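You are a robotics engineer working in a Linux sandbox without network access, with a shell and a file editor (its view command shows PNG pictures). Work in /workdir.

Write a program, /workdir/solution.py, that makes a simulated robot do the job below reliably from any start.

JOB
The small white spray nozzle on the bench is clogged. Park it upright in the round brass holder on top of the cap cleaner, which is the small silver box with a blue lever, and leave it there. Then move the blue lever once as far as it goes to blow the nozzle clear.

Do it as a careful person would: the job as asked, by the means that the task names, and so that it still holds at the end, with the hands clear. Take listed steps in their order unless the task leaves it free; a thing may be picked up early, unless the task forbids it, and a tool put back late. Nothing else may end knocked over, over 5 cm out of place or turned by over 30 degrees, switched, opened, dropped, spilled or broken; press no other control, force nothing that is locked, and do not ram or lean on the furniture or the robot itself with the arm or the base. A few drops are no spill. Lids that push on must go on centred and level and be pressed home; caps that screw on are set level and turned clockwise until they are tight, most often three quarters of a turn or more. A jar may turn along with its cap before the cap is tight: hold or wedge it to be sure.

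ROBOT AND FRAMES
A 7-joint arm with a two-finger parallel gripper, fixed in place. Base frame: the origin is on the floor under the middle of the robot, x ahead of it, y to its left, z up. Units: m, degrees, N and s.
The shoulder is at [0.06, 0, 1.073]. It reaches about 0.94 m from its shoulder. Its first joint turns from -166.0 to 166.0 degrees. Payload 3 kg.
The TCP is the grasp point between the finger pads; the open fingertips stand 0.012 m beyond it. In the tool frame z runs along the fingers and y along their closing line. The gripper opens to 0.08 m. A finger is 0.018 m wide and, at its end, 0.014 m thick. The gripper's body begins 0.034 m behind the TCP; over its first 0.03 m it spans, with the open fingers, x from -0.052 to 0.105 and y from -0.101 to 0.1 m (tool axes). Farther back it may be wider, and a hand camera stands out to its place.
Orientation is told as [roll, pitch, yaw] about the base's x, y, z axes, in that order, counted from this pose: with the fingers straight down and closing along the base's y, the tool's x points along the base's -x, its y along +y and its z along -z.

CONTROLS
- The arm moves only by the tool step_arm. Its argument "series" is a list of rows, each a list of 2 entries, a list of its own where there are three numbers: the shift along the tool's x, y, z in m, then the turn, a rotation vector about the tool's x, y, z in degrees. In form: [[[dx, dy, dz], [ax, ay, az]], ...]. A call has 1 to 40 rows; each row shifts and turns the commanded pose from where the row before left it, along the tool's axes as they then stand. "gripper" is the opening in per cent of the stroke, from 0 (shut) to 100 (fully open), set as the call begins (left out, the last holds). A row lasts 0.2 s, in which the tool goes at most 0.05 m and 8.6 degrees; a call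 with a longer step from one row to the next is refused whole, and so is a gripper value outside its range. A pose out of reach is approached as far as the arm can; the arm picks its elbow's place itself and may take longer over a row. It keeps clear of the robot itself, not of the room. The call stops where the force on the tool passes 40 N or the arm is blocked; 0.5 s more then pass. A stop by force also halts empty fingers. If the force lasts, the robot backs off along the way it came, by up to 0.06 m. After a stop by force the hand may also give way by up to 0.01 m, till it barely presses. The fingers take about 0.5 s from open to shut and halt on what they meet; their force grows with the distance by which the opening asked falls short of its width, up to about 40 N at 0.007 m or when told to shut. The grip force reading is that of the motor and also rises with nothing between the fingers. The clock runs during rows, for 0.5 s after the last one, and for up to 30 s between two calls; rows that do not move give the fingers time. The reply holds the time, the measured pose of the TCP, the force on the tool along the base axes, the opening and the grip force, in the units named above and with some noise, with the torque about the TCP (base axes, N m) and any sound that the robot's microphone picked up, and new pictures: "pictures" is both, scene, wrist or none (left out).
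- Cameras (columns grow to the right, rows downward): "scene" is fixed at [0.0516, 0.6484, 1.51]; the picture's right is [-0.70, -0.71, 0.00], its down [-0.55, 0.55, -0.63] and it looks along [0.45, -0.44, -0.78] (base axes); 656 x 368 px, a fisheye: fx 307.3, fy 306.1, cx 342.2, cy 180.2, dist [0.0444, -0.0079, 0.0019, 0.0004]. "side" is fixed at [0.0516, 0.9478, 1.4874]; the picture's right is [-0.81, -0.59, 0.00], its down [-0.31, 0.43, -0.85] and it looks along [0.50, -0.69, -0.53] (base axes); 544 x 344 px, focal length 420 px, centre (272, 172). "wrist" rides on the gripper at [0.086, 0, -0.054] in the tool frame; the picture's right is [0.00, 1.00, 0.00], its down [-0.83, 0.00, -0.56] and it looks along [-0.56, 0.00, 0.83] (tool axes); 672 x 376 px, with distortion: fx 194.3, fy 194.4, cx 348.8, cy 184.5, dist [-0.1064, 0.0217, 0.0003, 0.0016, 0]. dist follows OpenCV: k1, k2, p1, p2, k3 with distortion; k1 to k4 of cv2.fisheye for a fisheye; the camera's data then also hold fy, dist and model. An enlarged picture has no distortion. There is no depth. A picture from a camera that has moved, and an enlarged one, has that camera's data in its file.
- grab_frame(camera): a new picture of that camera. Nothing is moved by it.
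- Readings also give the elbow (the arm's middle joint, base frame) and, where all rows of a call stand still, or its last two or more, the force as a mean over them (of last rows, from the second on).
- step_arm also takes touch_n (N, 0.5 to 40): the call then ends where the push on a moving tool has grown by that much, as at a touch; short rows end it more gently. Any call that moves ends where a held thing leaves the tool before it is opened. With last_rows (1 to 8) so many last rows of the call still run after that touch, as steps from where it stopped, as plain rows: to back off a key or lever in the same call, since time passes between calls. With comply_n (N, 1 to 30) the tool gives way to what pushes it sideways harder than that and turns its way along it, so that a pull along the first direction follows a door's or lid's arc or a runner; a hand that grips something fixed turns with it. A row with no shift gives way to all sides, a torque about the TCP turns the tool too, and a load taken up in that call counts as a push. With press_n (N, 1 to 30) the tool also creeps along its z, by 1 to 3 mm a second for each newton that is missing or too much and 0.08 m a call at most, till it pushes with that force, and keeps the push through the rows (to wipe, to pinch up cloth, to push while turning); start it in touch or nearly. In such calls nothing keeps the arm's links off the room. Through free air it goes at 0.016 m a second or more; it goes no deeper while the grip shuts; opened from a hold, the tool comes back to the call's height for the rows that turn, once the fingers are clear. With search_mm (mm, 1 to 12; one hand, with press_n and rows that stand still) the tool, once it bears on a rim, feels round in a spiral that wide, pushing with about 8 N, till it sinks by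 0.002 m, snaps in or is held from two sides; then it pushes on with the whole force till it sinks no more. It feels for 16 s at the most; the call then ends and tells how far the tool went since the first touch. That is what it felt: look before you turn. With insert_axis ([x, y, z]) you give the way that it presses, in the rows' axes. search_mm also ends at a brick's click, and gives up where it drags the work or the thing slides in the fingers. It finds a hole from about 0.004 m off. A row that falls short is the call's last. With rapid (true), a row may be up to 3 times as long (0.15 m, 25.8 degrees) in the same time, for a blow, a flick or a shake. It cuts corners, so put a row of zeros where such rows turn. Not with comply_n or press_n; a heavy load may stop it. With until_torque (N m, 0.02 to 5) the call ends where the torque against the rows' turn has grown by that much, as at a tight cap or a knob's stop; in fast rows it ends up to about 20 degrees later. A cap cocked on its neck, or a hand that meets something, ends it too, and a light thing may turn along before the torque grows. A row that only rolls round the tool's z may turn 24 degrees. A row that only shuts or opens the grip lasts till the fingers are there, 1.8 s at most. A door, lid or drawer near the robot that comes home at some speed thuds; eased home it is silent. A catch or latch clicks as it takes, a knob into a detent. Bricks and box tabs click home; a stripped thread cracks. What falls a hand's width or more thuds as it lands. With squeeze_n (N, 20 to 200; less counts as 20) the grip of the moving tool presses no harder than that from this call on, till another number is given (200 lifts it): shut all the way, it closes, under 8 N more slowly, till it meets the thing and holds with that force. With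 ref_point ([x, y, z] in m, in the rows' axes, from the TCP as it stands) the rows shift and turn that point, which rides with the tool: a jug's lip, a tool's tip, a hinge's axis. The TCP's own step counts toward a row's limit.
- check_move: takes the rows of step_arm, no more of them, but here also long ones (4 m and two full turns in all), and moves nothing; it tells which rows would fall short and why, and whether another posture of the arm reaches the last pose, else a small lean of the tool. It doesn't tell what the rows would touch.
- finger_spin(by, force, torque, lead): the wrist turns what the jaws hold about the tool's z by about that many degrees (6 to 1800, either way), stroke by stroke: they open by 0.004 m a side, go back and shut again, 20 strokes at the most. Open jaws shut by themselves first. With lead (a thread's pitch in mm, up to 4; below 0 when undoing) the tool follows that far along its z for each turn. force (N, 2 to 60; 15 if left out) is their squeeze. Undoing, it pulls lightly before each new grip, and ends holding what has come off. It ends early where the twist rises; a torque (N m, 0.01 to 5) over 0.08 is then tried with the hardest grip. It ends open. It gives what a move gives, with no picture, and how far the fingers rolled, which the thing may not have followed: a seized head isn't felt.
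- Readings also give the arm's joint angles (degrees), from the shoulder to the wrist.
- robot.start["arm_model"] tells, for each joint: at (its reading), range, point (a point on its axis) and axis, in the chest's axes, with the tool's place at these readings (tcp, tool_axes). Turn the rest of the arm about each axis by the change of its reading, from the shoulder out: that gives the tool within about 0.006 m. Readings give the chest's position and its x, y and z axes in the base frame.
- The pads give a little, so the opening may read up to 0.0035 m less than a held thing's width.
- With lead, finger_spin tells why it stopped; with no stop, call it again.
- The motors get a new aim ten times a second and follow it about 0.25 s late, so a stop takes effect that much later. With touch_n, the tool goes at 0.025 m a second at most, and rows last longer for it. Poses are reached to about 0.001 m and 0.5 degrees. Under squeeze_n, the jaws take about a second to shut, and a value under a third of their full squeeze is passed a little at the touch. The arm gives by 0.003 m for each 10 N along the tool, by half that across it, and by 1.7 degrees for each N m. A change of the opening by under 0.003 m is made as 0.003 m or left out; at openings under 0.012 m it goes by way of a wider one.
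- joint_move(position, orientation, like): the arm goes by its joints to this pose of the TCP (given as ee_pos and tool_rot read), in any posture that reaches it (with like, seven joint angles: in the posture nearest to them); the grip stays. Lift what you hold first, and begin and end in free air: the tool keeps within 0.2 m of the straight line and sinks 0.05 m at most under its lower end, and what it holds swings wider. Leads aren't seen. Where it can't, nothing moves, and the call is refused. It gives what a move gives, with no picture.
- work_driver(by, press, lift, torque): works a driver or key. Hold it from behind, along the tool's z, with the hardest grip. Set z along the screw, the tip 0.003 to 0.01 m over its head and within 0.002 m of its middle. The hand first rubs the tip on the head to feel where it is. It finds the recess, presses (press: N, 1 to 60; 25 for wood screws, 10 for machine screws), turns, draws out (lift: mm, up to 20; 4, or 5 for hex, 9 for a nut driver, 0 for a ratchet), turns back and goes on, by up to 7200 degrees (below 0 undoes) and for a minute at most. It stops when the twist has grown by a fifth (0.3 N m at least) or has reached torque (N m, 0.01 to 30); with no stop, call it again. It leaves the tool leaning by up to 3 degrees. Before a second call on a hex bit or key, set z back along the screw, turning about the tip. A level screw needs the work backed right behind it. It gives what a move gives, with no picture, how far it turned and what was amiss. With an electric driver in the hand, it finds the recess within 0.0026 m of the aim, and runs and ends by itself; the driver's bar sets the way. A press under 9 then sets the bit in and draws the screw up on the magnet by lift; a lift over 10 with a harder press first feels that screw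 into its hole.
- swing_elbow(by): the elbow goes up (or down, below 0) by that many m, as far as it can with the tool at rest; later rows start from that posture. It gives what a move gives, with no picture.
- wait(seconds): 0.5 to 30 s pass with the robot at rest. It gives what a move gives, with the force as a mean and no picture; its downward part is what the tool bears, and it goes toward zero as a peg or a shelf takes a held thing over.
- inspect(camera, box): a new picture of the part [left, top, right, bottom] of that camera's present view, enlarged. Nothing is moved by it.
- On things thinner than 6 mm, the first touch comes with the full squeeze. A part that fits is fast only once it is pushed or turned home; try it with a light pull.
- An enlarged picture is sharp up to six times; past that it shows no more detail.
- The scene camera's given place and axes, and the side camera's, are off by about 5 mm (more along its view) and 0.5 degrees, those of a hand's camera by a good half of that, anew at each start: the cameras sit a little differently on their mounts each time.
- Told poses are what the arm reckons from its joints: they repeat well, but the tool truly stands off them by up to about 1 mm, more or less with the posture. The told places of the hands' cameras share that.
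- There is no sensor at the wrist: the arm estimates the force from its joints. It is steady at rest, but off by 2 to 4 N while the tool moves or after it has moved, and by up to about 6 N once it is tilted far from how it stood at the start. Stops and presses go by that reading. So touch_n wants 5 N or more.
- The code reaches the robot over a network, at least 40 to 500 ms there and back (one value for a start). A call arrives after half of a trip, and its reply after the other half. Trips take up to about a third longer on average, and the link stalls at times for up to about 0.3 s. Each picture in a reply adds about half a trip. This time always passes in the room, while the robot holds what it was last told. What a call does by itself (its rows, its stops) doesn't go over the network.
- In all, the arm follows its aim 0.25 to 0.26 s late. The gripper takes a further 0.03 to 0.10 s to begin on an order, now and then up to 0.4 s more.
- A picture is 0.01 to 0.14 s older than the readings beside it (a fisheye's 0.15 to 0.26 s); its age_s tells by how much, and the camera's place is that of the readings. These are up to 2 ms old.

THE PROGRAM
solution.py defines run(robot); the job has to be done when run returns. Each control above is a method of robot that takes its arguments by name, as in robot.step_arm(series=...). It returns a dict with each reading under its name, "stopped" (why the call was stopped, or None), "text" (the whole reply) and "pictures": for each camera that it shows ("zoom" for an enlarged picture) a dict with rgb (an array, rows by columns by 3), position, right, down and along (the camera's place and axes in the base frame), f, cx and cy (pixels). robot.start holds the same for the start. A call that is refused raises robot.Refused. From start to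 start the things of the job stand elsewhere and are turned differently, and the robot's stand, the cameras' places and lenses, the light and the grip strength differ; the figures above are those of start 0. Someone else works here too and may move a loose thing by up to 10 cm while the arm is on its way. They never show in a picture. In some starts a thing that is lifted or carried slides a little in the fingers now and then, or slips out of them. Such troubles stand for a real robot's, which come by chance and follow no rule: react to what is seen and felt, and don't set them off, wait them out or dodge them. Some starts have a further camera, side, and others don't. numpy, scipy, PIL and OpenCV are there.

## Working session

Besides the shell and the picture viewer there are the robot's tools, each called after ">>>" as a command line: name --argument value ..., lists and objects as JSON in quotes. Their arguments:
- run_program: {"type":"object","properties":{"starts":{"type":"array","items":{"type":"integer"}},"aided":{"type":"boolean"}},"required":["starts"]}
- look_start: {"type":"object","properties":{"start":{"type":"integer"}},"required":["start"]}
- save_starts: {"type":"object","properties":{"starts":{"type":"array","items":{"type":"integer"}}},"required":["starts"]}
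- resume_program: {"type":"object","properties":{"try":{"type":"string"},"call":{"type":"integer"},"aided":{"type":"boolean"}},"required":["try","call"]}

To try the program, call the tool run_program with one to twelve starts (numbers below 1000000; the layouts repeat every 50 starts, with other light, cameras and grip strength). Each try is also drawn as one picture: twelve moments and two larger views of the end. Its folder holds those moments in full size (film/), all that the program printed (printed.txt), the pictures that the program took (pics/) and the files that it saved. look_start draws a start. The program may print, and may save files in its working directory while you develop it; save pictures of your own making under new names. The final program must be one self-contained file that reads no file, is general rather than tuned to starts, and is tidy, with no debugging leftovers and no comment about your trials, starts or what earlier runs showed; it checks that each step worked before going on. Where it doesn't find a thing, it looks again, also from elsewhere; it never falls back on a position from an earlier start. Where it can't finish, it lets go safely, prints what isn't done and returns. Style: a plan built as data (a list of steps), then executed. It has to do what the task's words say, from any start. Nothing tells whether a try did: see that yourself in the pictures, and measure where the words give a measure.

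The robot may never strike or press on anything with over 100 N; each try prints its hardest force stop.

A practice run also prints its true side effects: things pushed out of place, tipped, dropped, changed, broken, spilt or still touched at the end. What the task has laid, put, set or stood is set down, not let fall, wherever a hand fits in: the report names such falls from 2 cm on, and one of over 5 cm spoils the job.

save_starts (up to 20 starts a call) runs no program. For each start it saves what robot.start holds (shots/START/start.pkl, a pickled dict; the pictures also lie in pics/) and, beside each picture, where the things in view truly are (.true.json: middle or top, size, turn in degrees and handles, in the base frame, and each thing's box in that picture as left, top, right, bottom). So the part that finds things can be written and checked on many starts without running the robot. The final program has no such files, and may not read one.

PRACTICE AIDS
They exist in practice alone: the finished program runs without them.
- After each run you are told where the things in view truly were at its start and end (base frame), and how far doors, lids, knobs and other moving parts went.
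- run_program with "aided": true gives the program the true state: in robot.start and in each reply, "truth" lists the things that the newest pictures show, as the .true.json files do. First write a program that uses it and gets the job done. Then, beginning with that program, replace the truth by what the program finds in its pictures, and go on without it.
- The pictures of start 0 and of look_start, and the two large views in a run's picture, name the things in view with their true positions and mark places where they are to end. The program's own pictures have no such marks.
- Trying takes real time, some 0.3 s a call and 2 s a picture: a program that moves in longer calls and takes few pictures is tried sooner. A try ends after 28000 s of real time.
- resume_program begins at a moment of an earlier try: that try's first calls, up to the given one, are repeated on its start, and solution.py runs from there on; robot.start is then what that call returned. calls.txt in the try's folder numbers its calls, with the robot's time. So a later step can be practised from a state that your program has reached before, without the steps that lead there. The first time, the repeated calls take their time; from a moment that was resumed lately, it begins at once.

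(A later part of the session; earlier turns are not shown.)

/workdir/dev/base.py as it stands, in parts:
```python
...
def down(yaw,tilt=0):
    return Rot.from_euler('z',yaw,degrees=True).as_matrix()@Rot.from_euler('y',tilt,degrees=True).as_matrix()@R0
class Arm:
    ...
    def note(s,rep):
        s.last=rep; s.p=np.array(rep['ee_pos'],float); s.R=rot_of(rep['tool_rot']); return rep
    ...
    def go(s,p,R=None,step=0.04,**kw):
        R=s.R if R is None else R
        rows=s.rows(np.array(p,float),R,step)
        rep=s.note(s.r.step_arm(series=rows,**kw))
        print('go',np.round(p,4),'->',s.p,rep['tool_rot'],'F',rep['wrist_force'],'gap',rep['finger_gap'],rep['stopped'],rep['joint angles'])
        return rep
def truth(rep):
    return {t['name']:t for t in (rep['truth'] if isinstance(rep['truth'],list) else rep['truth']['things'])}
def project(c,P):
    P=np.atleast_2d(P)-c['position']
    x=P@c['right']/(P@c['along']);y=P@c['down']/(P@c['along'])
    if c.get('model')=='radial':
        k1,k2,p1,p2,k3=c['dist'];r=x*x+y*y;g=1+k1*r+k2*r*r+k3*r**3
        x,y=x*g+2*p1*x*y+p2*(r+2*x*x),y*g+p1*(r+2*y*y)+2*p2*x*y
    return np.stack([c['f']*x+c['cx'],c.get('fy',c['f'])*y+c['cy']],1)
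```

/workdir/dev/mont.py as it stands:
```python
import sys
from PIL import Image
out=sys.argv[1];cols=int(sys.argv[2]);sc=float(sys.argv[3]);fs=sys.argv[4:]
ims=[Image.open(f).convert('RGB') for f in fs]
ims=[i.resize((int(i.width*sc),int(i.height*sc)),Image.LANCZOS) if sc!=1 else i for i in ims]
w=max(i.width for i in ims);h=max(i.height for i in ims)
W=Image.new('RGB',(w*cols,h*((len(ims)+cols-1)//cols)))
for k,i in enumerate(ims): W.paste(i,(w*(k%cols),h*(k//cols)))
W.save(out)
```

View /workdir/runs/003_start0/film.png

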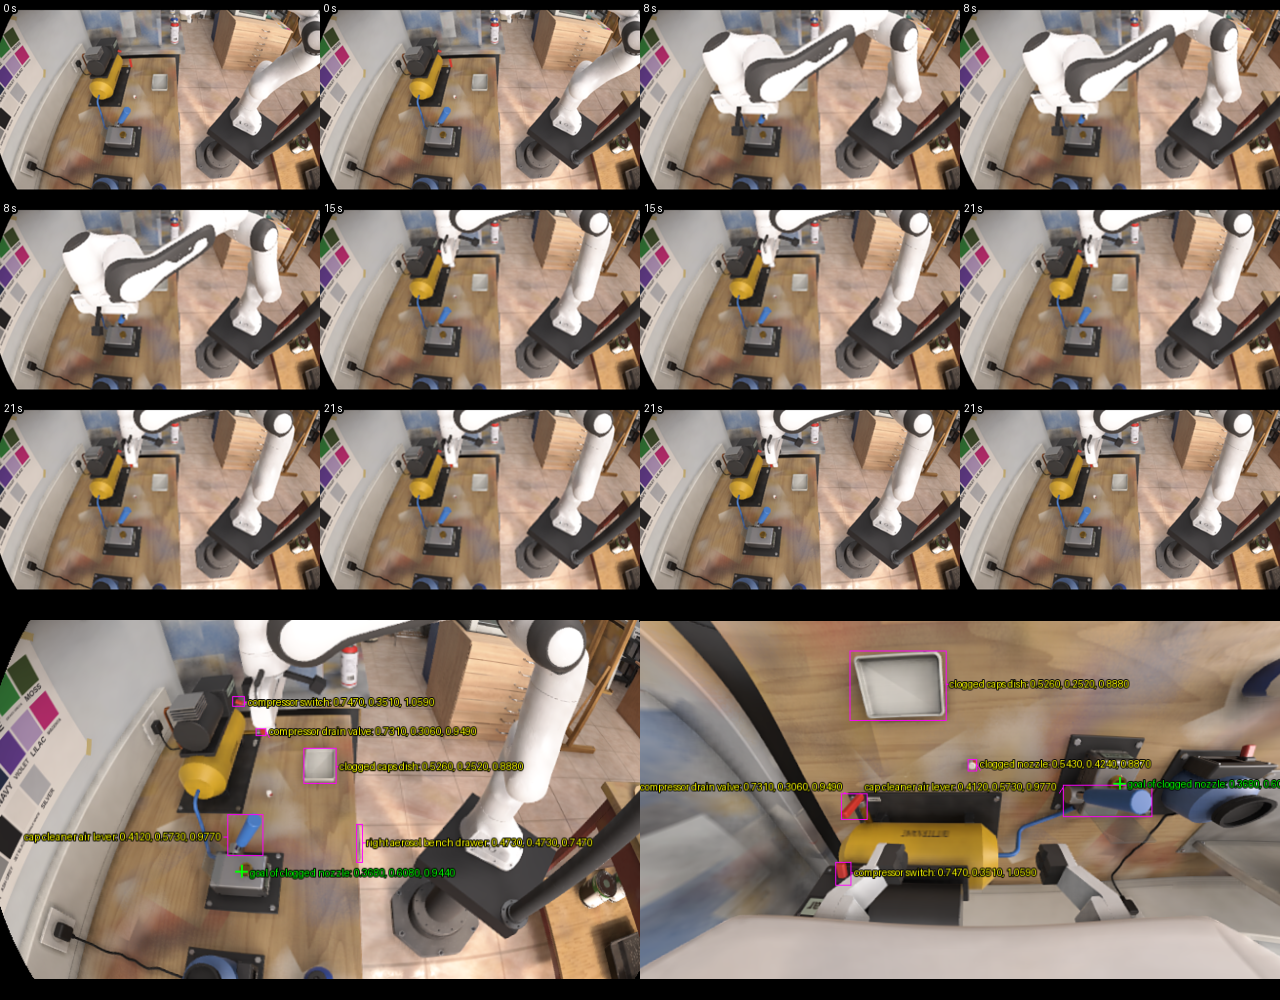

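```bash
cd /workdir; cat > dev/tab2.py <<'E'
import json,pickle,glob,numpy as np
allT={}
for s in range(40):
    st=pickle.load(open(f'shots/{s}/start.pkl','rb'))
    T={}
    for c in ['scene','side','wrist']:
        for t in json.load(open(f'shots/{s}/pics/000_{c}.true.json'))['things']: T.setdefault(t['name'],t)
    o=np.array(T['cap cleaner spigot']['top'])*[1,1,0];U=np.array(T['cap cleaner air lever']['axis']);U/=np.linalg.norm(U);V=np.cross([0,0,1],U)
    L=lambda p:np.round([(np.array(p)-o)@U,(np.array(p)-o)@V,p[2]],3)
    print(s,'noz',L(T['clogged nozzle']['centre'])[:2],'shoulder',L([.06,0,0])[:2],'tcp',L(st['ee_pos']),'scenecam',L(st['pictures']['scene']['position']),'dish',L(T['clogged caps dish']['centre'])[:2] if 'clogged caps dish' in T else '')
    for k,t in T.items():
        if 'clogged' not in k and 'cleaner' not in k: allT.setdefault(k,set()).add((tuple(np.round(L(t.get('centre',t.get('top'))),2).tolist()),tuple(t.get('size',()))))
for k,v in allT.items(): print(k,v)
E
python3 dev/tab2.py
```

```text
0 noz [ 0.254 -0.006] shoulder [ 0.212 -0.648] tcp [ 0.42  -0.32   1.257] scenecam [-0.252 -0.195  1.51 ] dish [ 0.363 -0.14 ]
1 noz [0.085 0.042] shoulder [ 0.212 -0.547] tcp [ 0.007 -0.115  1.222] scenecam [ 0.786 -0.891  1.671] dish [ 0.276 -0.139]
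2 noz [-0.077 -0.142] shoulder [ 0.162 -0.598] tcp [ 0.264 -0.167  1.272] scenecam [-0.304 -0.144  1.669] dish [ 0.199 -0.187]
3 noz [ 0.12  -0.124] shoulder [ 0.163 -0.547] tcp [ 0.009 -0.188  1.279] scenecam [ 0.86  -0.767  1.671] dish 
4 noz [-0.152 -0.032] shoulder [ 0.212 -0.547] tcp [ 0.388 -0.156  1.288] scenecam [ 0.782 -0.893  1.67 ] dish [ 0.199 -0.106]
5 noz [-0.088  0.034] shoulder [-0.27 -0.59] tcp [ 0.13  -0.381  1.221] scenecam [-0.108  0.06   1.67 ] dish [ 0.305 -0.14 ]
6 noz [ 0.102 -0.141] shoulder [ 0.163 -0.547] tcp [ 0.02  -0.134  1.237] scenecam [-0.195 -0.2    1.511] dish [ 0.2   -0.173]
7 noz [-0.346 -0.156] shoulder [ 0.162 -0.598] tcp [ 0.315 -0.196  1.304] scenecam [-0.059  0.101  1.67 ] dish 
8 noz [ 0.147 -0.071] shoulder [ 0.162 -0.598] tcp [ 0.339 -0.293  1.212] scenecam [-0.075 -0.13   1.512] dish [ 0.331 -0.14 ]
9 noz [-0.32  -0.214] shoulder [ 0.17 -0.63] tcp [-0.113 -0.421  1.238] scenecam [ 0.668 -0.637  1.513] dish 
10 noz [-0.134 -0.153] shoulder [ 0.162 -0.598] tcp [ 0.213 -0.142  1.302] scenecam [-0.303 -0.147  1.67 ] dish [ 0.231 -0.14 ]
11 noz [ 0.143 -0.092] shoulder [ 0.163 -0.648] tcp [ 0.277 -0.306  1.275] scenecam [-0.182 -0.077  1.51 ] dish [ 0.363 -0.14 ]
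12 noz [-0.042 -0.167] shoulder [ 0.163 -0.648] tcp [-0.137 -0.405  1.21 ] scenecam [ 0.048 -0.054  1.51 ] dish 
13 noz [-0.069 -0.159] shoulder [ 0.212 -0.648] tcp [ 0.059 -0.257  1.197] scenecam [ 0.782 -0.995  1.671] dish [ 0.153 -0.14 ]
14 noz [-0.374 -0.195] shoulder [ 0.07 -0.53] tcp [-0.219 -0.209  1.207] scenecam [ 0.57  -0.537  1.672] dish 
15 noz [ 0.128 -0.115] shoulder [ 0.163 -0.547] tcp [-0.177 -0.192  1.256] scenecam [ 0.755 -0.658  1.51 ] dish 
16 noz [-0.259 -0.216] shoulder [ 0.112 -0.548] tcp [-0.164 -0.267  1.284] scenecam [ 0.705 -0.659  1.671] dish 
17 noz [ 0.109 -0.191] shoulder [ 0.077 -0.598] tcp [-0.042 -0.287  1.225] scenecam [ 0.191 -0.002  1.67 ] dish 
18 noz [-0.216 -0.082] shoulder [ 0.163 -0.648] tcp [ 0.349 -0.262  1.298] scenecam [ 0.733 -0.994  1.67 ] dish [ 0.201 -0.171]
19 noz [ 0.199 -0.106] shoulder [ 0.112 -0.598] tcp [ 0.382 -0.316  1.197] scenecam [ 0.46  -0.956  1.67 ] dish [ 0.339 -0.14 ]
20 noz [-0.006 -0.103] shoulder [ 0.12 -0.63] tcp [ 0.138 -0.217  1.294] scenecam [-0.529 -0.468  1.67 ] dish [ 0.147 -0.14 ]
21 noz [-0.013 -0.082] shoulder [ 0.07 -0.53] tcp [-0.179 -0.11   1.303] scenecam [-0.577 -0.54   1.671] dish 
22 noz [ 0.256 -0.122] shoulder [ 0.112 -0.647] tcp [ 0.228 -0.292  1.202] scenecam [ 0.002 -0.053  1.511] dish [ 0.377 -0.139]
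23 noz [ 0.028 -0.095] shoulder [ 0.163 -0.648] tcp [ 0.058 -0.282  1.25 ] scenecam [-0.055  0.052  1.67 ] dish 
24 noz [ 0.31  -0.209] shoulder [ 0.162 -0.598] tcp [ 0.435 -0.194  1.284] scenecam [ 0.614 -1.062  1.51 ] dish [ 0.386 -0.14 ]
25 noz [-0.025 -0.205] shoulder [ 0.213 -0.598] tcp [-0.1   -0.292  1.212] scenecam [ 0.912 -0.814  1.67 ] dish 
26 noz [-0.174 -0.134] shoulder [ 0.12 -0.58] tcp [ 0.041 -0.187  1.286] scenecam [-0.527 -0.238  1.672] dish [ 0.237 -0.14 ]
27 noz [ 0.204 -0.067] shoulder [ 0.162 -0.598] tcp [-0.15  -0.243  1.302] scenecam [ 0.861 -0.815  1.67 ] dish 
28 noz [-0.009  0.118] shoulder [ 0.31 -0.59] tcp [ 0.439 -0.046  1.286] scenecam [-0.029 -0.091  1.67 ] dish 
29 noz [-0.292 -0.073] shoulder [ 0.162 -0.598] tcp [-0.14  -0.324  1.226] scenecam [-0.08  -0.131  1.51 ] dish 
30 noz [ 0.069 -0.124] shoulder [ 0.112 -0.647] tcp [ 0.408 -0.252  1.241] scenecam [ 0.002 -0.054  1.511] dish [ 0.2   -0.199]
31 noz [-0.008 -0.204] shoulder [ 0.163 -0.648] tcp [-0.144 -0.291  1.238] scenecam [-0.076 -0.18   1.67 ] dish 
32 noz [ 0.105 -0.069] shoulder [ 0.162 -0.598] tcp [ 0.193 -0.204  1.277] scenecam [-0.195 -0.25   1.513] dish [ 0.199 -0.188]
33 noz [-0.158 -0.209] shoulder [ 0.163 -0.648] tcp [-0.195 -0.369  1.253] scenecam [-0.078 -0.18   1.51 ] dish 
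34 noz [-0.118 -0.213] shoulder [ 0.163 -0.648] tcp [-0.114 -0.375  1.248] scenecam [-0.056  0.051  1.67 ] dish 
35 noz [-0.137 -0.207] shoulder [ 0.12 -0.53] tcp [-0.079 -0.154  1.304] scenecam [-0.528 -0.371  1.51 ] dish 
36 noz [-0.124 -0.09 ] shoulder [ 0.213 -0.598] tcp [ 0.152 -0.226  1.294] scenecam [ 0.56  -0.956  1.51 ] dish [ 0.144 -0.14 ]
37 noz [-0.093 -0.03 ] shoulder [ 0.212 -0.547] tcp [-0.125 -0.246  1.197] scenecam [-0.252 -0.093  1.511] dish 
38 noz [ 0.163 -0.054] shoulder [ 0.162 -0.598] tcp [ 0.103 -0.149  1.205] scenecam [-0.302 -0.147  1.513] dish [ 0.247 -0.14 ]
39 noz [-0.049 -0.225] shoulder [ 0.077 -0.598] tcp [ 0.372 -0.216  1.215] scenecam [0.294 0.103 1.67 ] dish [ 0.103 -0.139]
ink bottle cap {((-0.22, -0.16, 1.02), (0.028, 0.028, 0.041))}
ink bottle {((-0.22, -0.16, 0.95), (0.05, 0.05, 0.134))}
ink mixer cup {((-0.24, 0.04, 0.98), ())}
ink mixer switch {((-0.27, -0.05, 0.91), ())}
compressor switch {((0.45, 0.09, 1.06), ())}
compressor drain valve {((0.47, 0.04, 0.95), ())}
stirring stick {((-0.5, -0.16, 0.99), (0.018, 0.006, 0.21)), ((-0.5, -0.12, 0.99), (0.018, 0.006, 0.21))}
black tint pump {((-0.46, 0.12, 1.22), ())}
```

```bash
cd /workdir; cat dev/base.py > solution.py; cat >> solution.py <<'E'
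def run(robot):
    a=Arm(robot)
    c=robot.start['pictures']['side']
    P=c['position']+0.55*c['along']+0.07*c['down']
    def shot():
        robot.inspect(camera='side',box=[92,42,452,270])
        robot.inspect(camera='side',box=[212,180,332,256])
    y=c['along'];z=c['down']
    a.go(P+[0,0,0.03],down(-45))
    for yy in (-y,-c['right']):
        R=np.stack([np.cross(yy,z),yy,z],1)
        a.go(P,R,gripper=20); a.go(P,R); shot()
        print(a.p.tolist(),a.R.tolist())
    robot.inspect(camera='wrist',box=[268,200,428,290])
    a.go(P,R,gripper=100);a.go(P,R);shot()
E
```

```text
(no output)
```

>>> run_program --starts '[0]'

```text
start 0: the program ran to its end; ended at 16 s after 14 calls; force stops 0; side effects: none; picture: runs/004_start0/film.png
truly, at the start (base frame, m): clogged nozzle middle [0.543, 0.424, 0.887], turned -87.0 degrees; cap cleaner spigot top [0.368, 0.608, 0.944], turned -135.0 degrees; cap cleaner air lever middle [0.412, 0.573, 0.977], turned to -0.0 degrees (shut 0.0, open 35.0); clogged caps dish middle [0.526, 0.252, 0.888], turned -45.0 degrees
truly, at the end (base frame, m): clogged nozzle middle [0.543, 0.424, 0.887], turned -87.0 degrees; cap cleaner spigot top [0.368, 0.608, 0.944], turned -135.0 degrees; cap cleaner air lever middle [0.412, 0.573, 0.977], turned to -0.0 degrees (shut 0.0, open 35.0); ink bottle cap middle [0.099, 0.651, 1.021], turned -45.0 degrees; ink mixer cup middle [0.226, 0.806, 0.975], slid to -0.0 (shut 0.0, open 0.005); ink bottle middle [0.099, 0.651, 0.947], turned -45.0 degrees; ink bottle cap middle [0.042, 0.707, 1.021], turned -45.0 degrees; ink mixer switch middle [0.142, 0.765, 0.906], turned to -0.0 degrees (shut 0.0, open 50.0); ink bottle middle [0.042, 0.707,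 0.947], turned -45.0 degrees; ink mixer cord middle [0.402, 0.955, 0.895]; right aerosol bench drawer middle [0.473, 0.473, 0.747], slid to 0.0 (shut 0.0, open 0.36)
truly, parts that move: cap cleaner air lever turns from 0 (shut) to 35 (open) degrees: -0 at the start, -0 to -0 on the way, -0 at the end; ink mixer cup slides from 0 (shut) to 5 (open) mm: -0 at the start, -0 to -0 on the way, -0 at the end; ink mixer switch turns from 0 (shut) to 50 (open) degrees: -0 at the start, -0 to -0 on the way, -0 at the end; right aerosol bench drawer slides from 0 (shut) to 360 (open) mm: 0 at the start, 0 to 0 on the way, 0 at the end
go [0.3026 0.6012 1.1649] -> [0.3029 0.6004 1.1643] [-0.2, -0.1, -44.8] F [-0.8, 1.8, 0.7] gap 0.08 None [42.4, 18.6, 31.1, 82.8, -9.6, 81.5, 118.4]
go [0.3026 0.6012 1.1349] -> [0.3014 0.6026 1.1342] [32.5, -0.3, 35.9] F [-0.7, 0.9, -1.1] gap 0.016 None [23.1, 10.5, 41.6, 105.4, 26.9, 53.8, 13.6]
go [0.3026 0.6012 1.1349] -> [0.3028 0.6011 1.1355] [31.9, 0.2, 35.9] F [-0.8, 1.0, -0.3] gap 0.016 None [23.2, 10.6, 41.4, 104.8, 26.2, 54.8, 14.3]
[0.3028, 0.6011, 1.1355] [[-0.8100367053949182, -0.49631933131036754, -0.31226216114120503], [-0.5863687843547298, 0.6887840374824349, 0.4263193620324462], [0.0034906514152237, 0.5284351152951753, -0.8489665154030941]]
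go [0.3026 0.6012 1.1349] -> [0.3025 0.601  1.1337] [0.3, 32.3, -54.3] F [0.2, 0.5, 0.3] gap 0.016 None [29.8, 9.5, 34.1, 105.4, 28.7, 54.4, 102.7]
go [0.3026 0.6012 1.1349] -> [0.3028 0.6015 1.1357] [-0.1, 32.2, -53.8] F [0.1, 0.7, 0.5] gap 0.016 None [29.8, 9.8, 34.1, 104.6, 28.4, 55.5, 102.6]
[0.3028, 0.6015, 1.1357] [[-0.4997664798161882, 0.8064097937684056, -0.3161276801650444], [0.682844301472251, 0.5913552767374983, 0.42897855030477927], [0.53287627607073, -0.001476884935871725, -0.8461918773019964]]
go [0.3026 0.6012 1.1349] -> [0.3028 0.6014 1.134 ] [-0.2, 32.2, -54.2] F [0.7, 0.7, 0.7] gap 0.08 None [29.8, 9.8, 34.0, 104.8, 28.5, 55.1, 102.8]
go [0.3026 0.6012 1.1349] -> [0.3021 0.6009 1.1354] [0.3, 32.3, -53.9] F [-0.1, 0.4, 0.5] gap 0.08 None [29.8, 9.4, 34.1, 105.2, 28.7, 54.8, 102.5]
```

```bash
cd /workdir; ls runs/004_start0/pics/*zoom.png; python3 dev/mont.py pics/a.png 2 1.2 $(ls runs/004_start0/pics/*zoom.png); cat runs/004_start0/pics/*zoom.json | tr '}' '\n' | cut -c150-
```

```text
runs/004_start0/pics/005_zoom.png
runs/004_start0/pics/006_zoom.png
runs/004_start0/pics/010_zoom.png
runs/004_start0/pics/011_zoom.png
runs/004_start0/pics/012_zoom.png
runs/004_start0/pics/015_zoom.png
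runs/004_start0/pics/016_zoom.png
 633.1, "cx": 272.0, "cy": 196.1, "age_s": 0.064
 1899.2, "cx": 272.0, "cy": -36.2, "age_s": 0.084
 633.1, "cx": 272.0, "cy": 196.1, "age_s": 0.096
 1899.2, "cx": 272.0, "cy": -36.2, "age_s": 0.079
: 768.1, "cx": 340.5, "cy": -61.5, "age_s": 0.036
 633.1, "cx": 272.0, "cy": 196.1, "age_s": 0.072
 1899.2, "cx": 272.0, "cy": -36.2, "age_s": 0.101
```

View /workdir/pics/a.png

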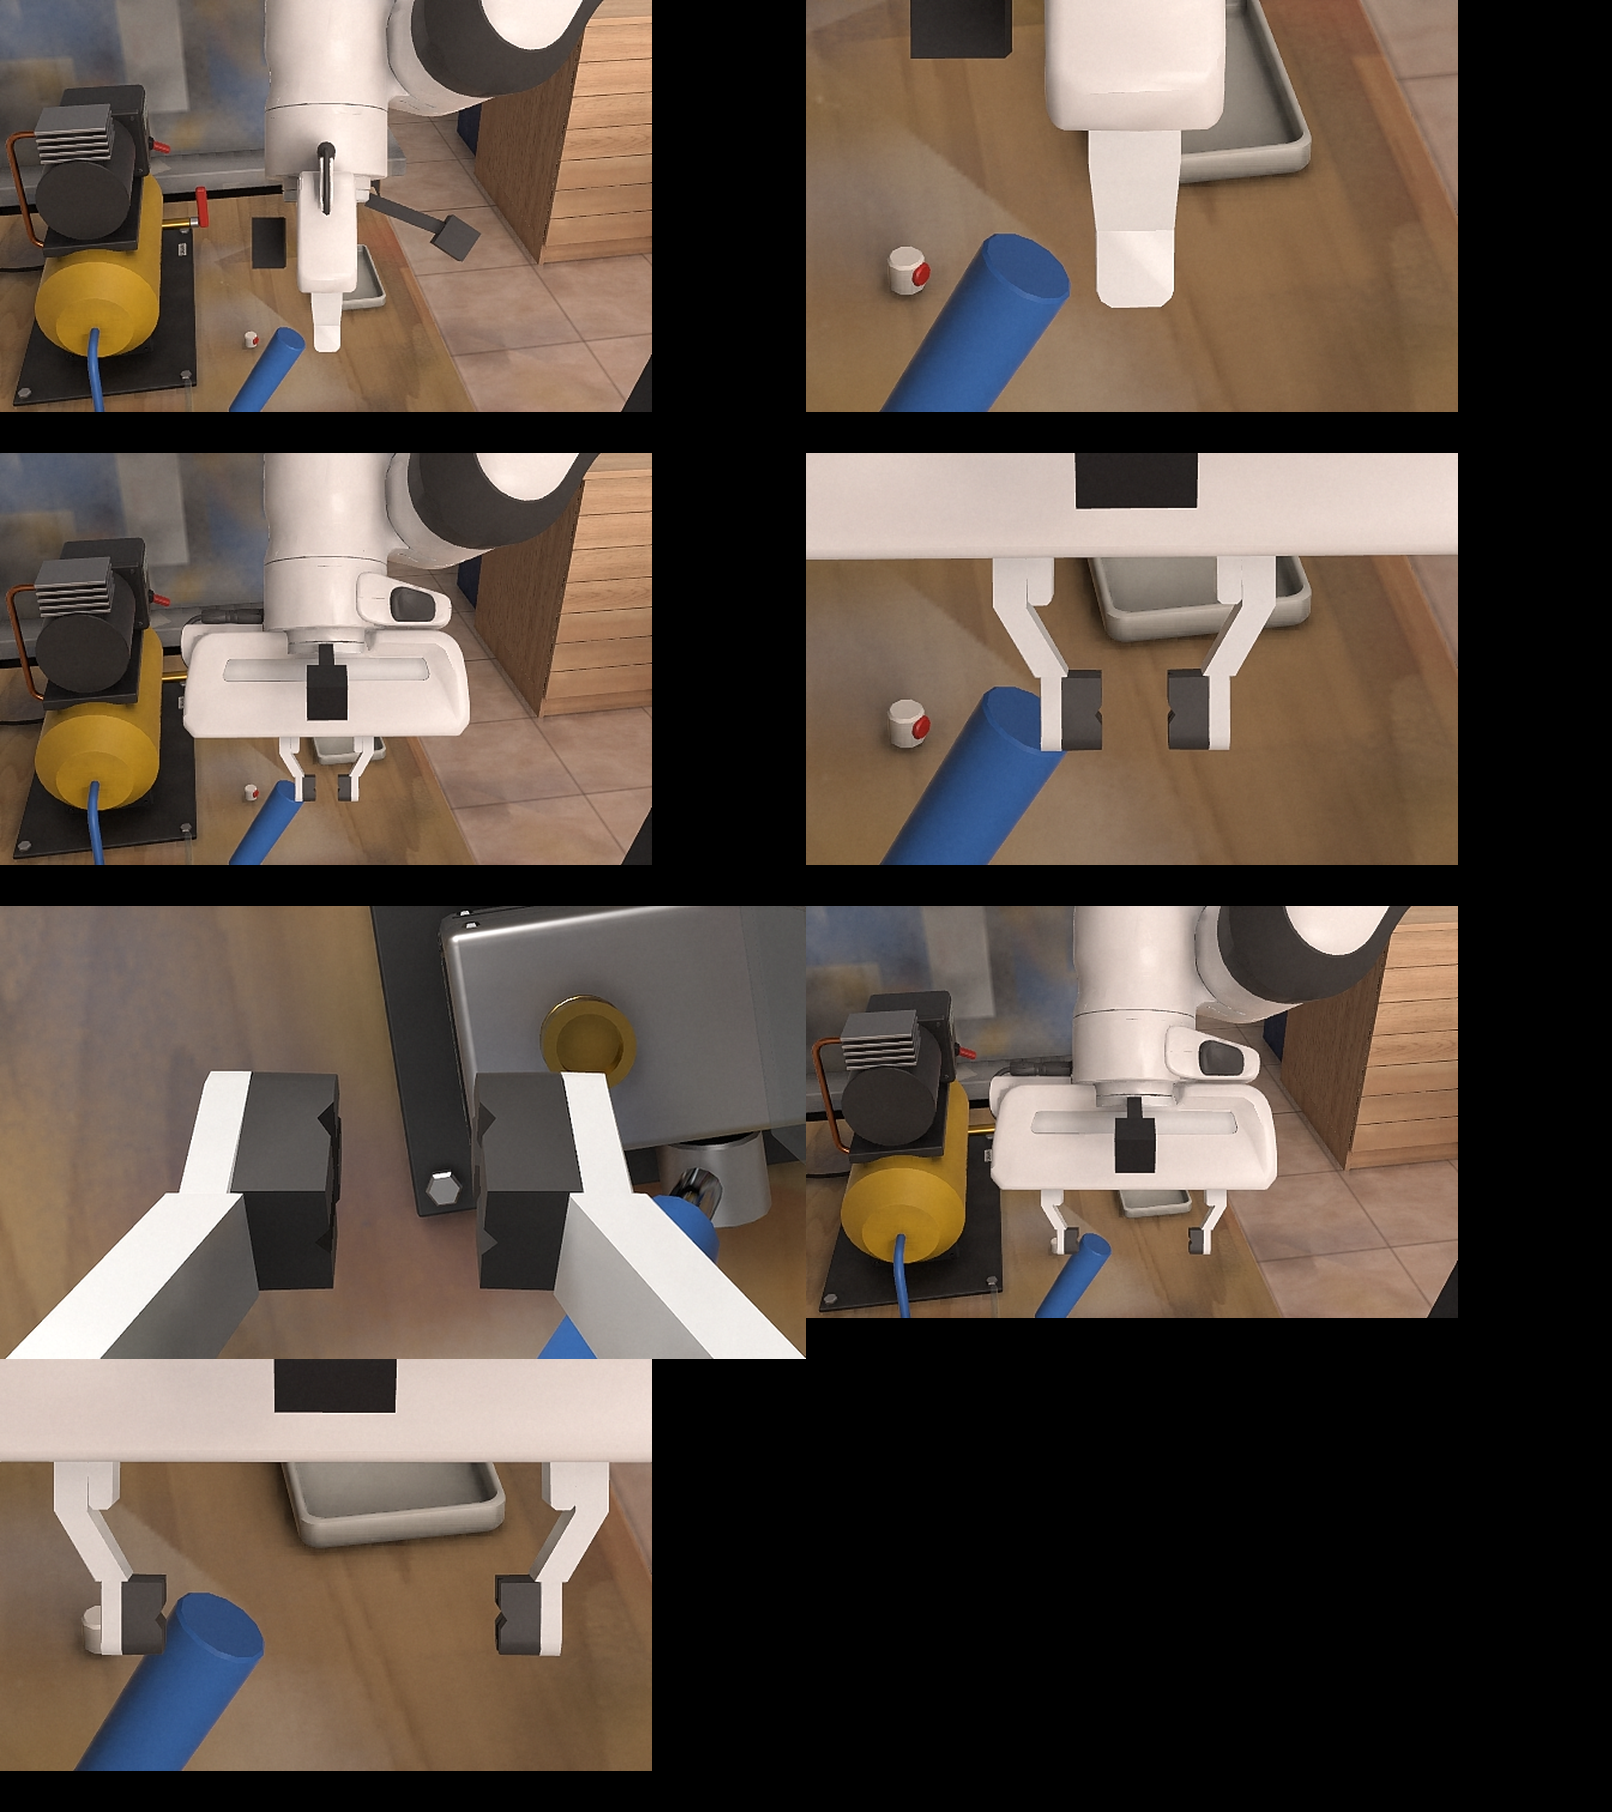

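```bash
cd /workdir; cat dev/base.py > solution.py; cat >> solution.py <<'E'
def lean(az,tilt):
    a,t=np.radians([az,tilt]);h=np.array([np.cos(a),np.sin(a),0]);Z=np.array([0,0,1.])
    z=h*np.sin(t)-Z*np.cos(t);x=h*np.cos(t)+Z*np.sin(t)
    return np.stack([x,np.cross(z,x),z],1)
def run(robot):
    a=Arm(robot)
    T=truth(robot.start)
    sp=np.array(T['cap cleaner spigot']['top']); nz=np.array(T['clogged nozzle']['centre'])
    U=np.array(T['cap cleaner air lever']['axis']);U/=np.linalg.norm(U);Z=np.array([0,0,1.]);V=np.cross(Z,U)
    au=np.degrees(np.arctan2(U[1],U[0]))
    def zoom(P,w,cam='wrist'):
        c=robot.grab_frame(camera=cam)['pictures'][cam]
        u,v=project(c,P)[0]
        z=robot.inspect(camera=cam,box=[int(u-w),int(v-w*.56),int(u+w),int(v+w*.56)])
    th=35
    P=np.array([*(sp[:2]-0.12*V[:2]),1.2])
    a.go(P,down(70)); a.go(P,down(140)); a.go(P,lean(au+90,th),gripper=45)
    R=lean(au+90,th)
    a.go([*nz[:2],1.1],R)
    a.go([*nz[:2],0.93],R); zoom(nz,60)
    g=np.array([*nz[:2],0.8995])
    a.go(g,R,step=.01);a.go(g,R); zoom(nz,60); zoom(nz,45,'side')
    print(a.go(g,R,gripper=0,squeeze_n=25)['text']);print(a.note(robot.wait(seconds=1))['text']); zoom(nz,60)
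    a.go(g+[0,0,.02],R,step=.01);zoom(a.p,60); zoom(a.p,45,'side')
    a.go([*nz[:2],1.1],R)
    R=lean(au+48,th)
    a.go([*(sp[:2]-.02*U[:2]-.02*V[:2]),1.1],R)
    a.go([*sp[:2],1.0],R);zoom(a.p,60);zoom(a.p,100,'side')
    g=np.array([*sp[:2],0.975])
    a.go(g,R,step=.01,touch_n=8);a.go(g,R);zoom(a.p,60);zoom(a.p,45,'side')
    g[2]=0.958
    print(a.go(g,R,step=.002,touch_n=6)['text']);zoom(a.p,60);zoom(a.p,45,'side')
    a.go(a.p,R,gripper=40);a.note(robot.wait(seconds=.5))
    a.go(a.p-R[:,2]*0.02+Z*0.02,R,step=.01);zoom(sp,60)
    a.go(a.p-R[:,2]*0.05+Z*0.1,R)
    R=lean(au+90,0)
    piv=sp*[1,1,0]+0.056*U+0.04*V+0.92*Z
    def tip(ang,off=0):
        t=np.radians(ang);d=-V*np.sin(t)+Z*np.cos(t);n=V*np.cos(t)+Z*np.sin(t)
        return piv+0.115*d+(0.013+off)*n+0.011*Z+0.008*V
    a.go(tip(30,.012)+0.06*Z,R,gripper=0);zoom(tip(30),100)
    a.go(tip(30,.012),R,touch_n=8);zoom(a.p,100,'side')
    for ang in list(range(30,74,3))+list(range(64,20,-8)):
        rep=a.go(tip(ang),R,step=.01,touch_n=15,pictures='side')
        print(ang,[t['now'] for t in rep['truth'] if 'lever' in t['name']],[l for l in rep['text'].split('\n') if 'sound' in l or 'hear' in l])
        if ang==63: zoom(a.p,100,'side')
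    a.go(a.p+0.1*Z,R);zoom(sp,60);zoom(sp,45,'side')
E
```

```text
(no output)
```

>>> run_program --starts '[11]' --aided true

```text
start 11: the program crashed; ended at 52 s after 53 calls; force stops 0; side effects: none; picture: runs/005_start11/film.png
truly, at the start (base frame, m): clogged nozzle middle [0.439, 0.407, 0.887], turned 2.0 degrees; cap cleaner spigot top [0.403, 0.573, 0.944], turned -135.0 degrees; cap cleaner air lever middle [0.448, 0.538, 0.977], turned to -0.0 degrees (shut 0.0, open 35.0); clogged caps dish middle [0.561, 0.217, 0.888], turned -45.0 degrees
truly, at the end (base frame, m): clogged nozzle middle [0.406, 0.494, 0.893], turned -14.0 degrees; cap cleaner spigot top [0.403, 0.573, 0.944], turned -135.0 degrees; cap cleaner air lever middle [0.448, 0.538, 0.977], turned to -0.0 degrees (shut 0.0, open 35.0); ink mixer cup middle [0.262, 0.771, 0.975], slid to -0.0 (shut 0.0, open 0.005); right aerosol bench drawer middle [0.509, 0.438, 0.747], slid to 0.0 (shut 0.0, open 0.36); ink bottle cap middle [0.134, 0.615, 1.021], turned -45.0 degrees; ink bottle middle [0.134, 0.615, 0.947], turned -45.0 degrees; ink mixer switch middle [0.178, 0.729, 0.906], turned to -0.0 degrees (shut 0.0, open 50.0); clogged caps dish middle [0.561, 0.217, 0.888], turned -45.0 degrees; ink bottle cap middle [0.078, 0.672, 1.021], turned -45.0 degrees; ink mixer cord middle [0.437, 0.92, 0.895]; ink bottle middle [0.078, 0.672, 0.947], turned -45.0 degrees; compressor drain valve middle [0.766, 0.271, 0.949], turned to 0.0 degrees (shut 0.0, open 90.0)
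truly, parts that move: cap cleaner air lever turns from 0 (shut) to 35 (open) degrees: -0 at the start, -0 to -0 on the way, -0 at the end; ink mixer cup slides from 0 (shut) to 5 (open) mm: -0 at the start, -0 to -0 on the way, -0 at the end; ink mixer switch turns from 0 (shut) to 50 (open) degrees: -0 at the start, -0 to -0 on the way, -0 at the end; compressor switch turns from 0 (shut) to 50 (open) degrees: -0 at the start, -0 to -0 on the way, -0 at the end; right aerosol bench drawer slides from 0 (shut) to 360 (open) mm: 0 at the start, 0 to 0 on the way, 0 at the end; compressor drain valve turns from 0 (shut) to 90 (open) degrees: 0 at the start, 0 to 0 on the way, 0 at the end
.403 0.573 0.975] -> [0.4027 0.5733 0.9747] [-0.2, 34.9, -177.0] F [0.3, -1.7, 0.1] gap 0.0 None [51.1, 21.7, 14.1, 109.2, -54.4, 44.6, -81.1]
go [0.403 0.573 0.958] -> [0.4033 0.5728 0.9652] [-0.2, 34.9, -177.0] F [-1.4, 1.5, 2.8] gap 0.0 stopped in row 7: the force on the tool changed by as much as was asked; the commanded pose now lies on the row's line, as far along as the tool got [51.2, 22.6, 13.8, 109.3, -55.4, 44.0, -80.1]
time_s: 37.0
ee_pos: [0.4033, 0.5728, 0.9652]
tool_rot: [-0.2, 34.9, -177.0]
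wrist_force: [-1.4, 1.5, 2.8]
torque: [0.32, -0.02, -0.28]
finger_gap: 0.0
grip_force: 0.3
joint angles: [51.2, 22.6, 13.8, 109.3, -55.4, 44.0, -80.1]
elbow: [0.1669, 0.165, 1.3339]
joints allow a turn about the tool's z of: [200.0, -130.0]
chest position: [0.0001, 0.0, 1.0731]
chest axes: [[1.0, 0.0, 0.0], [0.0, 1.0, 0.0], [0.0, 0.0, 1.0]]
stopped in row 7: the force on the tool changed by as much as was asked; the commanded pose now lies on the row's line, as far along as the tool got
go [0.4033 0.5728 0.9652] -> [0.4033 0.5732 0.9652] [0.4, 34.8, -176.7] F [-1.0, 1.0, 1.1] gap 0.0319 None [51.2, 22.8, 13.9, 108.9, -55.1, 44.6, -80.5]
go [0.3918 0.5725 1.0016] -> [0.3916 0.5731 1.0011] [-0.2, 34.9, -177.5] F [-1.1, -1.5, -0.5] gap 0.0319 None [51.1, 18.8, 15.4, 109.6, -52.0, 47.2, -82.5]
go [0.363  0.5716 1.1421] -> [0.362  0.5712 1.1424] [-0.1, 35.4, -176.8] F [-0.6, 0.6, 2.3] gap 0.0319 None [50.8, 7.9, 19.6, 104.7, -41.4, 59.5, -94.2]
go [0.4512 0.542  1.1031] -> [0.4507 0.5416 1.1034] [-0.2, -0.1, -134.9] F [-2.2, -0.3, 1.4] gap 0.0009 None [35.7, 22.0, 22.5, 85.7, -8.3, 74.0, -166.0]
go [0.4512 0.542  1.0431] -> [0.452  0.5417 1.0424] [-0.1, 0.0, -135.2] F [-2.0, -1.3, 2.3] gap 0.0009 None [35.3, 24.0, 22.4, 91.9, -9.6, 66.1, -164.9]
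Traceback (most recent call last):
  File "solution.py", line 78, in run
    rep=a.go(tip(ang),R,step=.01,touch_n=15,pictures='side')
  File "solution.py", line 23, in go
    rep=s.note(s.r.step_arm(series=rows,**kw))
               ~~~~~~~~~~~~^^^^^^^^^^^^^^^^^^
Refused: pictures must be both, scene, wrist or none
```

```bash
cd /workdir; grep -E '^go|gap|grip|sound|left' runs/005_start11/printed.txt | cut -c1-230 | head -30; python3 dev/mont.py pics/a.png 3 0.9 $(ls runs/005_start11/pics/*zoom.png | head -9)
```

```text
go [0.3181 0.4881 1.2   ] -> [0.3186 0.487  1.1998] [-0.1, -0.2, 70.1] F [-3.2, 0.5, 0.6] gap 0.08 None [36.7, -2.4, 24.8, 102.2, 1.0, 79.8, -8.8]
go [0.3181 0.4881 1.2   ] -> [0.3181 0.4886 1.1996] [0.1, -0.1, 139.8] F [-1.0, -1.5, 0.1] gap 0.08 None [37.6, -2.0, 24.0, 101.7, 1.0, 80.2, -78.4]
go [0.3181 0.4881 1.2   ] -> [0.3173 0.4885 1.199 ] [0.2, 35.2, -134.8] F [0.1, 0.8, 1.0] gap 0.0362 None [46.7, -18.9, 15.9, 131.4, -9.8, 33.5, -155.2]
go [0.439 0.407 1.1  ] -> [0.4388 0.4073 1.0996] [-0.3, 34.8, -135.0] F [-0.2, -0.2, 1.8] gap 0.0362 None [46.6, -11.7, 0.3, 141.1, -2.8, 15.8, -175.7]
go [0.439 0.407 0.93 ] -> [0.4393 0.4061 0.9306] [0.2, 34.9, -135.1] F [-0.4, 1.9, 0.7] gap 0.0362 None [68.0, 11.6, -27.7, 144.1, -34.6, -11.5, -146.2]
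go [0.439  0.407  0.8995] -> [0.4392 0.4074 0.8995] [0.3, 34.9, -135.1] F [0.6, 1.4, 1.7] gap 0.0362 None [71.3, 17.8, -30.6, 143.5, -32.4, -16.7, -146.1]
go [0.439  0.407  0.8995] -> [0.4389 0.4064 0.9001] [-0.1, 35.3, -134.8] F [-0.4, 1.4, 1.7] gap 0.0362 None [70.4, 17.8, -30.2, 143.7, -33.0, -17.6, -146.2]
go [0.439  0.407  0.8995] -> [0.439  0.4073 0.8998] [-0.2, 34.8, -134.8] F [0.4, -0.5, 2.0] gap 0.0137 None [69.0, 17.5, -28.8, 143.3, -34.1, -16.7, -145.4]
finger_gap: 0.0137
grip_force: 22.0
finger_gap: 0.0135
grip_force: 24.2
go [0.439  0.407  0.9195] -> [0.4394 0.4068 0.9191] [-0.2, 34.8, -135.3] F [-1.3, 1.0, 2.4] gap 0.0137 None [68.0, 13.8, -27.9, 143.7, -35.3, -13.3, -144.9]
go [0.439 0.407 1.1  ] -> [0.4372 0.4066 1.1001] [0.2, 35.2, -135.0] F [0.6, -0.2, 1.4] gap 0.0135 None [53.0, -12.1, -6.3, 141.4, -8.7, 15.6, -171.0]
go [0.3747 0.573  1.1   ] -> [0.3915 0.5277 1.1003] [0.1, 35.1, -165.3] F [1.4, 1.7, 0.7] gap 0.0 stopped in row 5: the held thing left the tool; the commanded pose is now the measured one [46.6, 2.4, 15.5, 119.0, -41.4, 41.1, -10
go [0.403 0.573 1.   ] -> [0.403  0.5732 0.9998] [0.3, 35.3, -176.9] F [-0.5, -0.3, 1.2] gap 0.0 None [51.0, 19.7, 14.6, 108.6, -52.4, 46.8, -83.5]
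go [0.403 0.573 0.975] -> [0.4029 0.5725 0.9749] [-0.2, 34.9, -177.1] F [1.0, -0.9, 0.4] gap 0.0 None [51.0, 21.6, 14.0, 109.3, -54.5, 44.6, -81.0]
go [0.403 0.573 0.975] -> [0.4027 0.5733 0.9747] [-0.2, 34.9, -177.0] F [0.3, -1.7, 0.1] gap 0.0 None [51.1, 21.7, 14.1, 109.2, -54.4, 44.6, -81.1]
go [0.403 0.573 0.958] -> [0.4033 0.5728 0.9652] [-0.2, 34.9, -177.0] F [-1.4, 1.5, 2.8] gap 0.0 stopped in row 7: the force on the tool changed by as much as was asked; the commanded pose now lies on the row's line, as far along 
finger_gap: 0.0
grip_force: 0.3
go [0.4033 0.5728 0.9652] -> [0.4033 0.5732 0.9652] [0.4, 34.8, -176.7] F [-1.0, 1.0, 1.1] gap 0.0319 None [51.2, 22.8, 13.9, 108.9, -55.1, 44.6, -80.5]
go [0.3918 0.5725 1.0016] -> [0.3916 0.5731 1.0011] [-0.2, 34.9, -177.5] F [-1.1, -1.5, -0.5] gap 0.0319 None [51.1, 18.8, 15.4, 109.6, -52.0, 47.2, -82.5]
go [0.363  0.5716 1.1421] -> [0.362  0.5712 1.1424] [-0.1, 35.4, -176.8] F [-0.6, 0.6, 2.3] gap 0.0319 None [50.8, 7.9, 19.6, 104.7, -41.4, 59.5, -94.2]
go [0.4512 0.542  1.1031] -> [0.4507 0.5416 1.1034] [-0.2, -0.1, -134.9] F [-2.2, -0.3, 1.4] gap 0.0009 None [35.7, 22.0, 22.5, 85.7, -8.3, 74.0, -166.0]
go [0.4512 0.542  1.0431] -> [0.452  0.5417 1.0424] [-0.1, 0.0, -135.2] F [-2.0, -1.3, 2.3] gap 0.0009 None [35.3, 24.0, 22.4, 91.9, -9.6, 66.1, -164.9]
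```

View /workdir/pics/a.png

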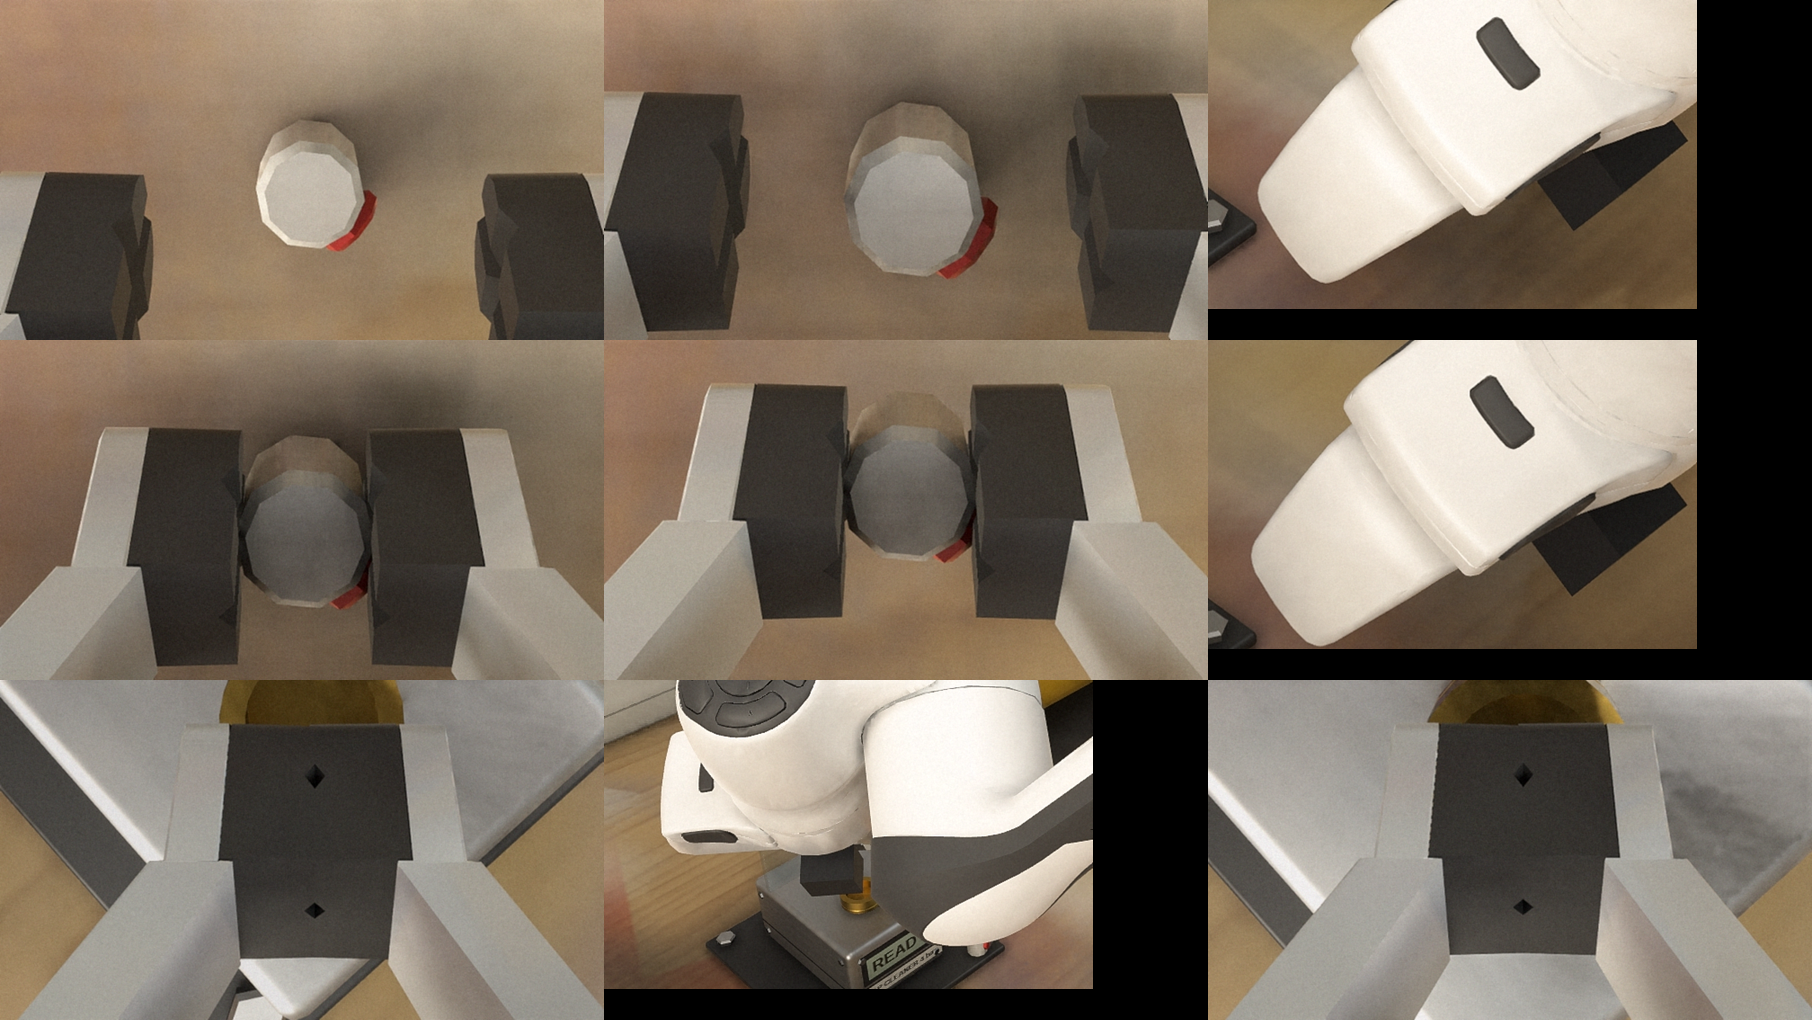

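```bash
cd /workdir; cat >> dev/base.py <<'E'
def lean(az,tilt):
    a,t=np.radians([az,tilt]);h=np.array([np.cos(a),np.sin(a),0]);Z=np.array([0,0,1.])
    z=h*np.sin(t)-Z*np.cos(t);x=h*np.cos(t)+Z*np.sin(t)
    return np.stack([x,np.cross(z,x),z],1)
E
cat dev/base.py > solution.py; cat >> solution.py <<'E'
def run(robot):
    a=Arm(robot)
    T=truth(robot.start)
    sp=np.array(T['cap cleaner spigot']['top']); nz=np.array(T['clogged nozzle']['centre'])
    U=np.array(T['cap cleaner air lever']['axis']);U/=np.linalg.norm(U);Z=np.array([0,0,1.]);V=np.cross(Z,U)
    au=np.degrees(np.arctan2(U[1],U[0]))
    def zoom(P,w,cam='wrist'):
        c=robot.start['pictures'][cam] if cam!='wrist' else robot.grab_frame(camera=cam)['pictures'][cam]
        u,v=project(c,P)[0]
        try: z=robot.inspect(camera=cam,box=[int(u-w),int(v-w*.56),int(u+w),int(v+w*.56)])
        except robot.Refused: pass
    def noz():
        t=truth(robot.grab_frame(camera='wrist')).get('clogged nozzle'); print('NOZ',t); return np.array(t['centre']) if t else nz
    th=35
    P=np.array([*(sp[:2]-0.12*V[:2]),1.2])
    a.go(P,down(70)); a.go(P,down(140)); a.go(P,lean(au+90,th),gripper=45)
    R=lean(au+110,th)
    nz=noz()
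    a.go([*nz[:2],1.1],R);nz=noz()
    a.go([*nz[:2],0.93],R);nz=noz()
    g=np.array([*nz[:2],0.8995])
    a.go(g,R,step=.01)
    a.go(g,R,gripper=0,squeeze_n=40);a.note(robot.wait(seconds=1));noz()
    a.go([*nz[:2],1.0],R,step=.02);noz()
    R=lean(au+48,th)
    a.go([*(sp[:2]-.02*U[:2]-.1*V[:2]),1.0],R,step=.02);noz()
    a.go([*(sp[:2]-.03*U[:2]-.03*V[:2]),1.0],R,step=.02);noz()
    a.go([*sp[:2],0.98],R,step=.01,touch_n=8);noz()
    if a.last['finger_gap']<.005:
        print('LOST'); zoom(noz(),30,'side'); return
    g=np.array([*sp[:2],0.958])
    print(a.go(g,R,step=.002,touch_n=6)['text']);noz();zoom(a.p,60)
    a.go(a.p,R,gripper=40);a.note(robot.wait(seconds=.5))
    a.go(a.p-R[:,2]*0.02+Z*0.02,R,step=.01);zoom(sp,60);noz()
    a.go(a.p-R[:,2]*0.05+Z*0.1,R)
    R=lean(au+90,0)
    piv=sp*[1,1,0]+0.056*U+0.04*V+0.92*Z
    def tip(ang,off=0):
        t=np.radians(ang);d=-V*np.sin(t)+Z*np.cos(t);n=V*np.cos(t)+Z*np.sin(t)
        return piv+0.115*d+(0.013+off)*n+0.011*Z+0.008*V
    a.go(tip(30,.012)+0.06*Z,R,gripper=0)
    a.go(tip(30,.012),R,touch_n=8)
    for ang in list(range(30,74,4))+list(range(60,20,-12)):
        rep=a.go(tip(ang),R,step=.01,touch_n=15,pictures='wrist')
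        print('LEV',ang,[t['now'] for t in rep['truth'] if 'lever' in t['name']],rep['text'].split('\n')[11:])
        if ang==66: zoom(a.p,100,'side')
    a.go(a.p+0.1*Z,R);zoom(sp,60);zoom(sp,45,'side')
E
```

```text
(no output)
```

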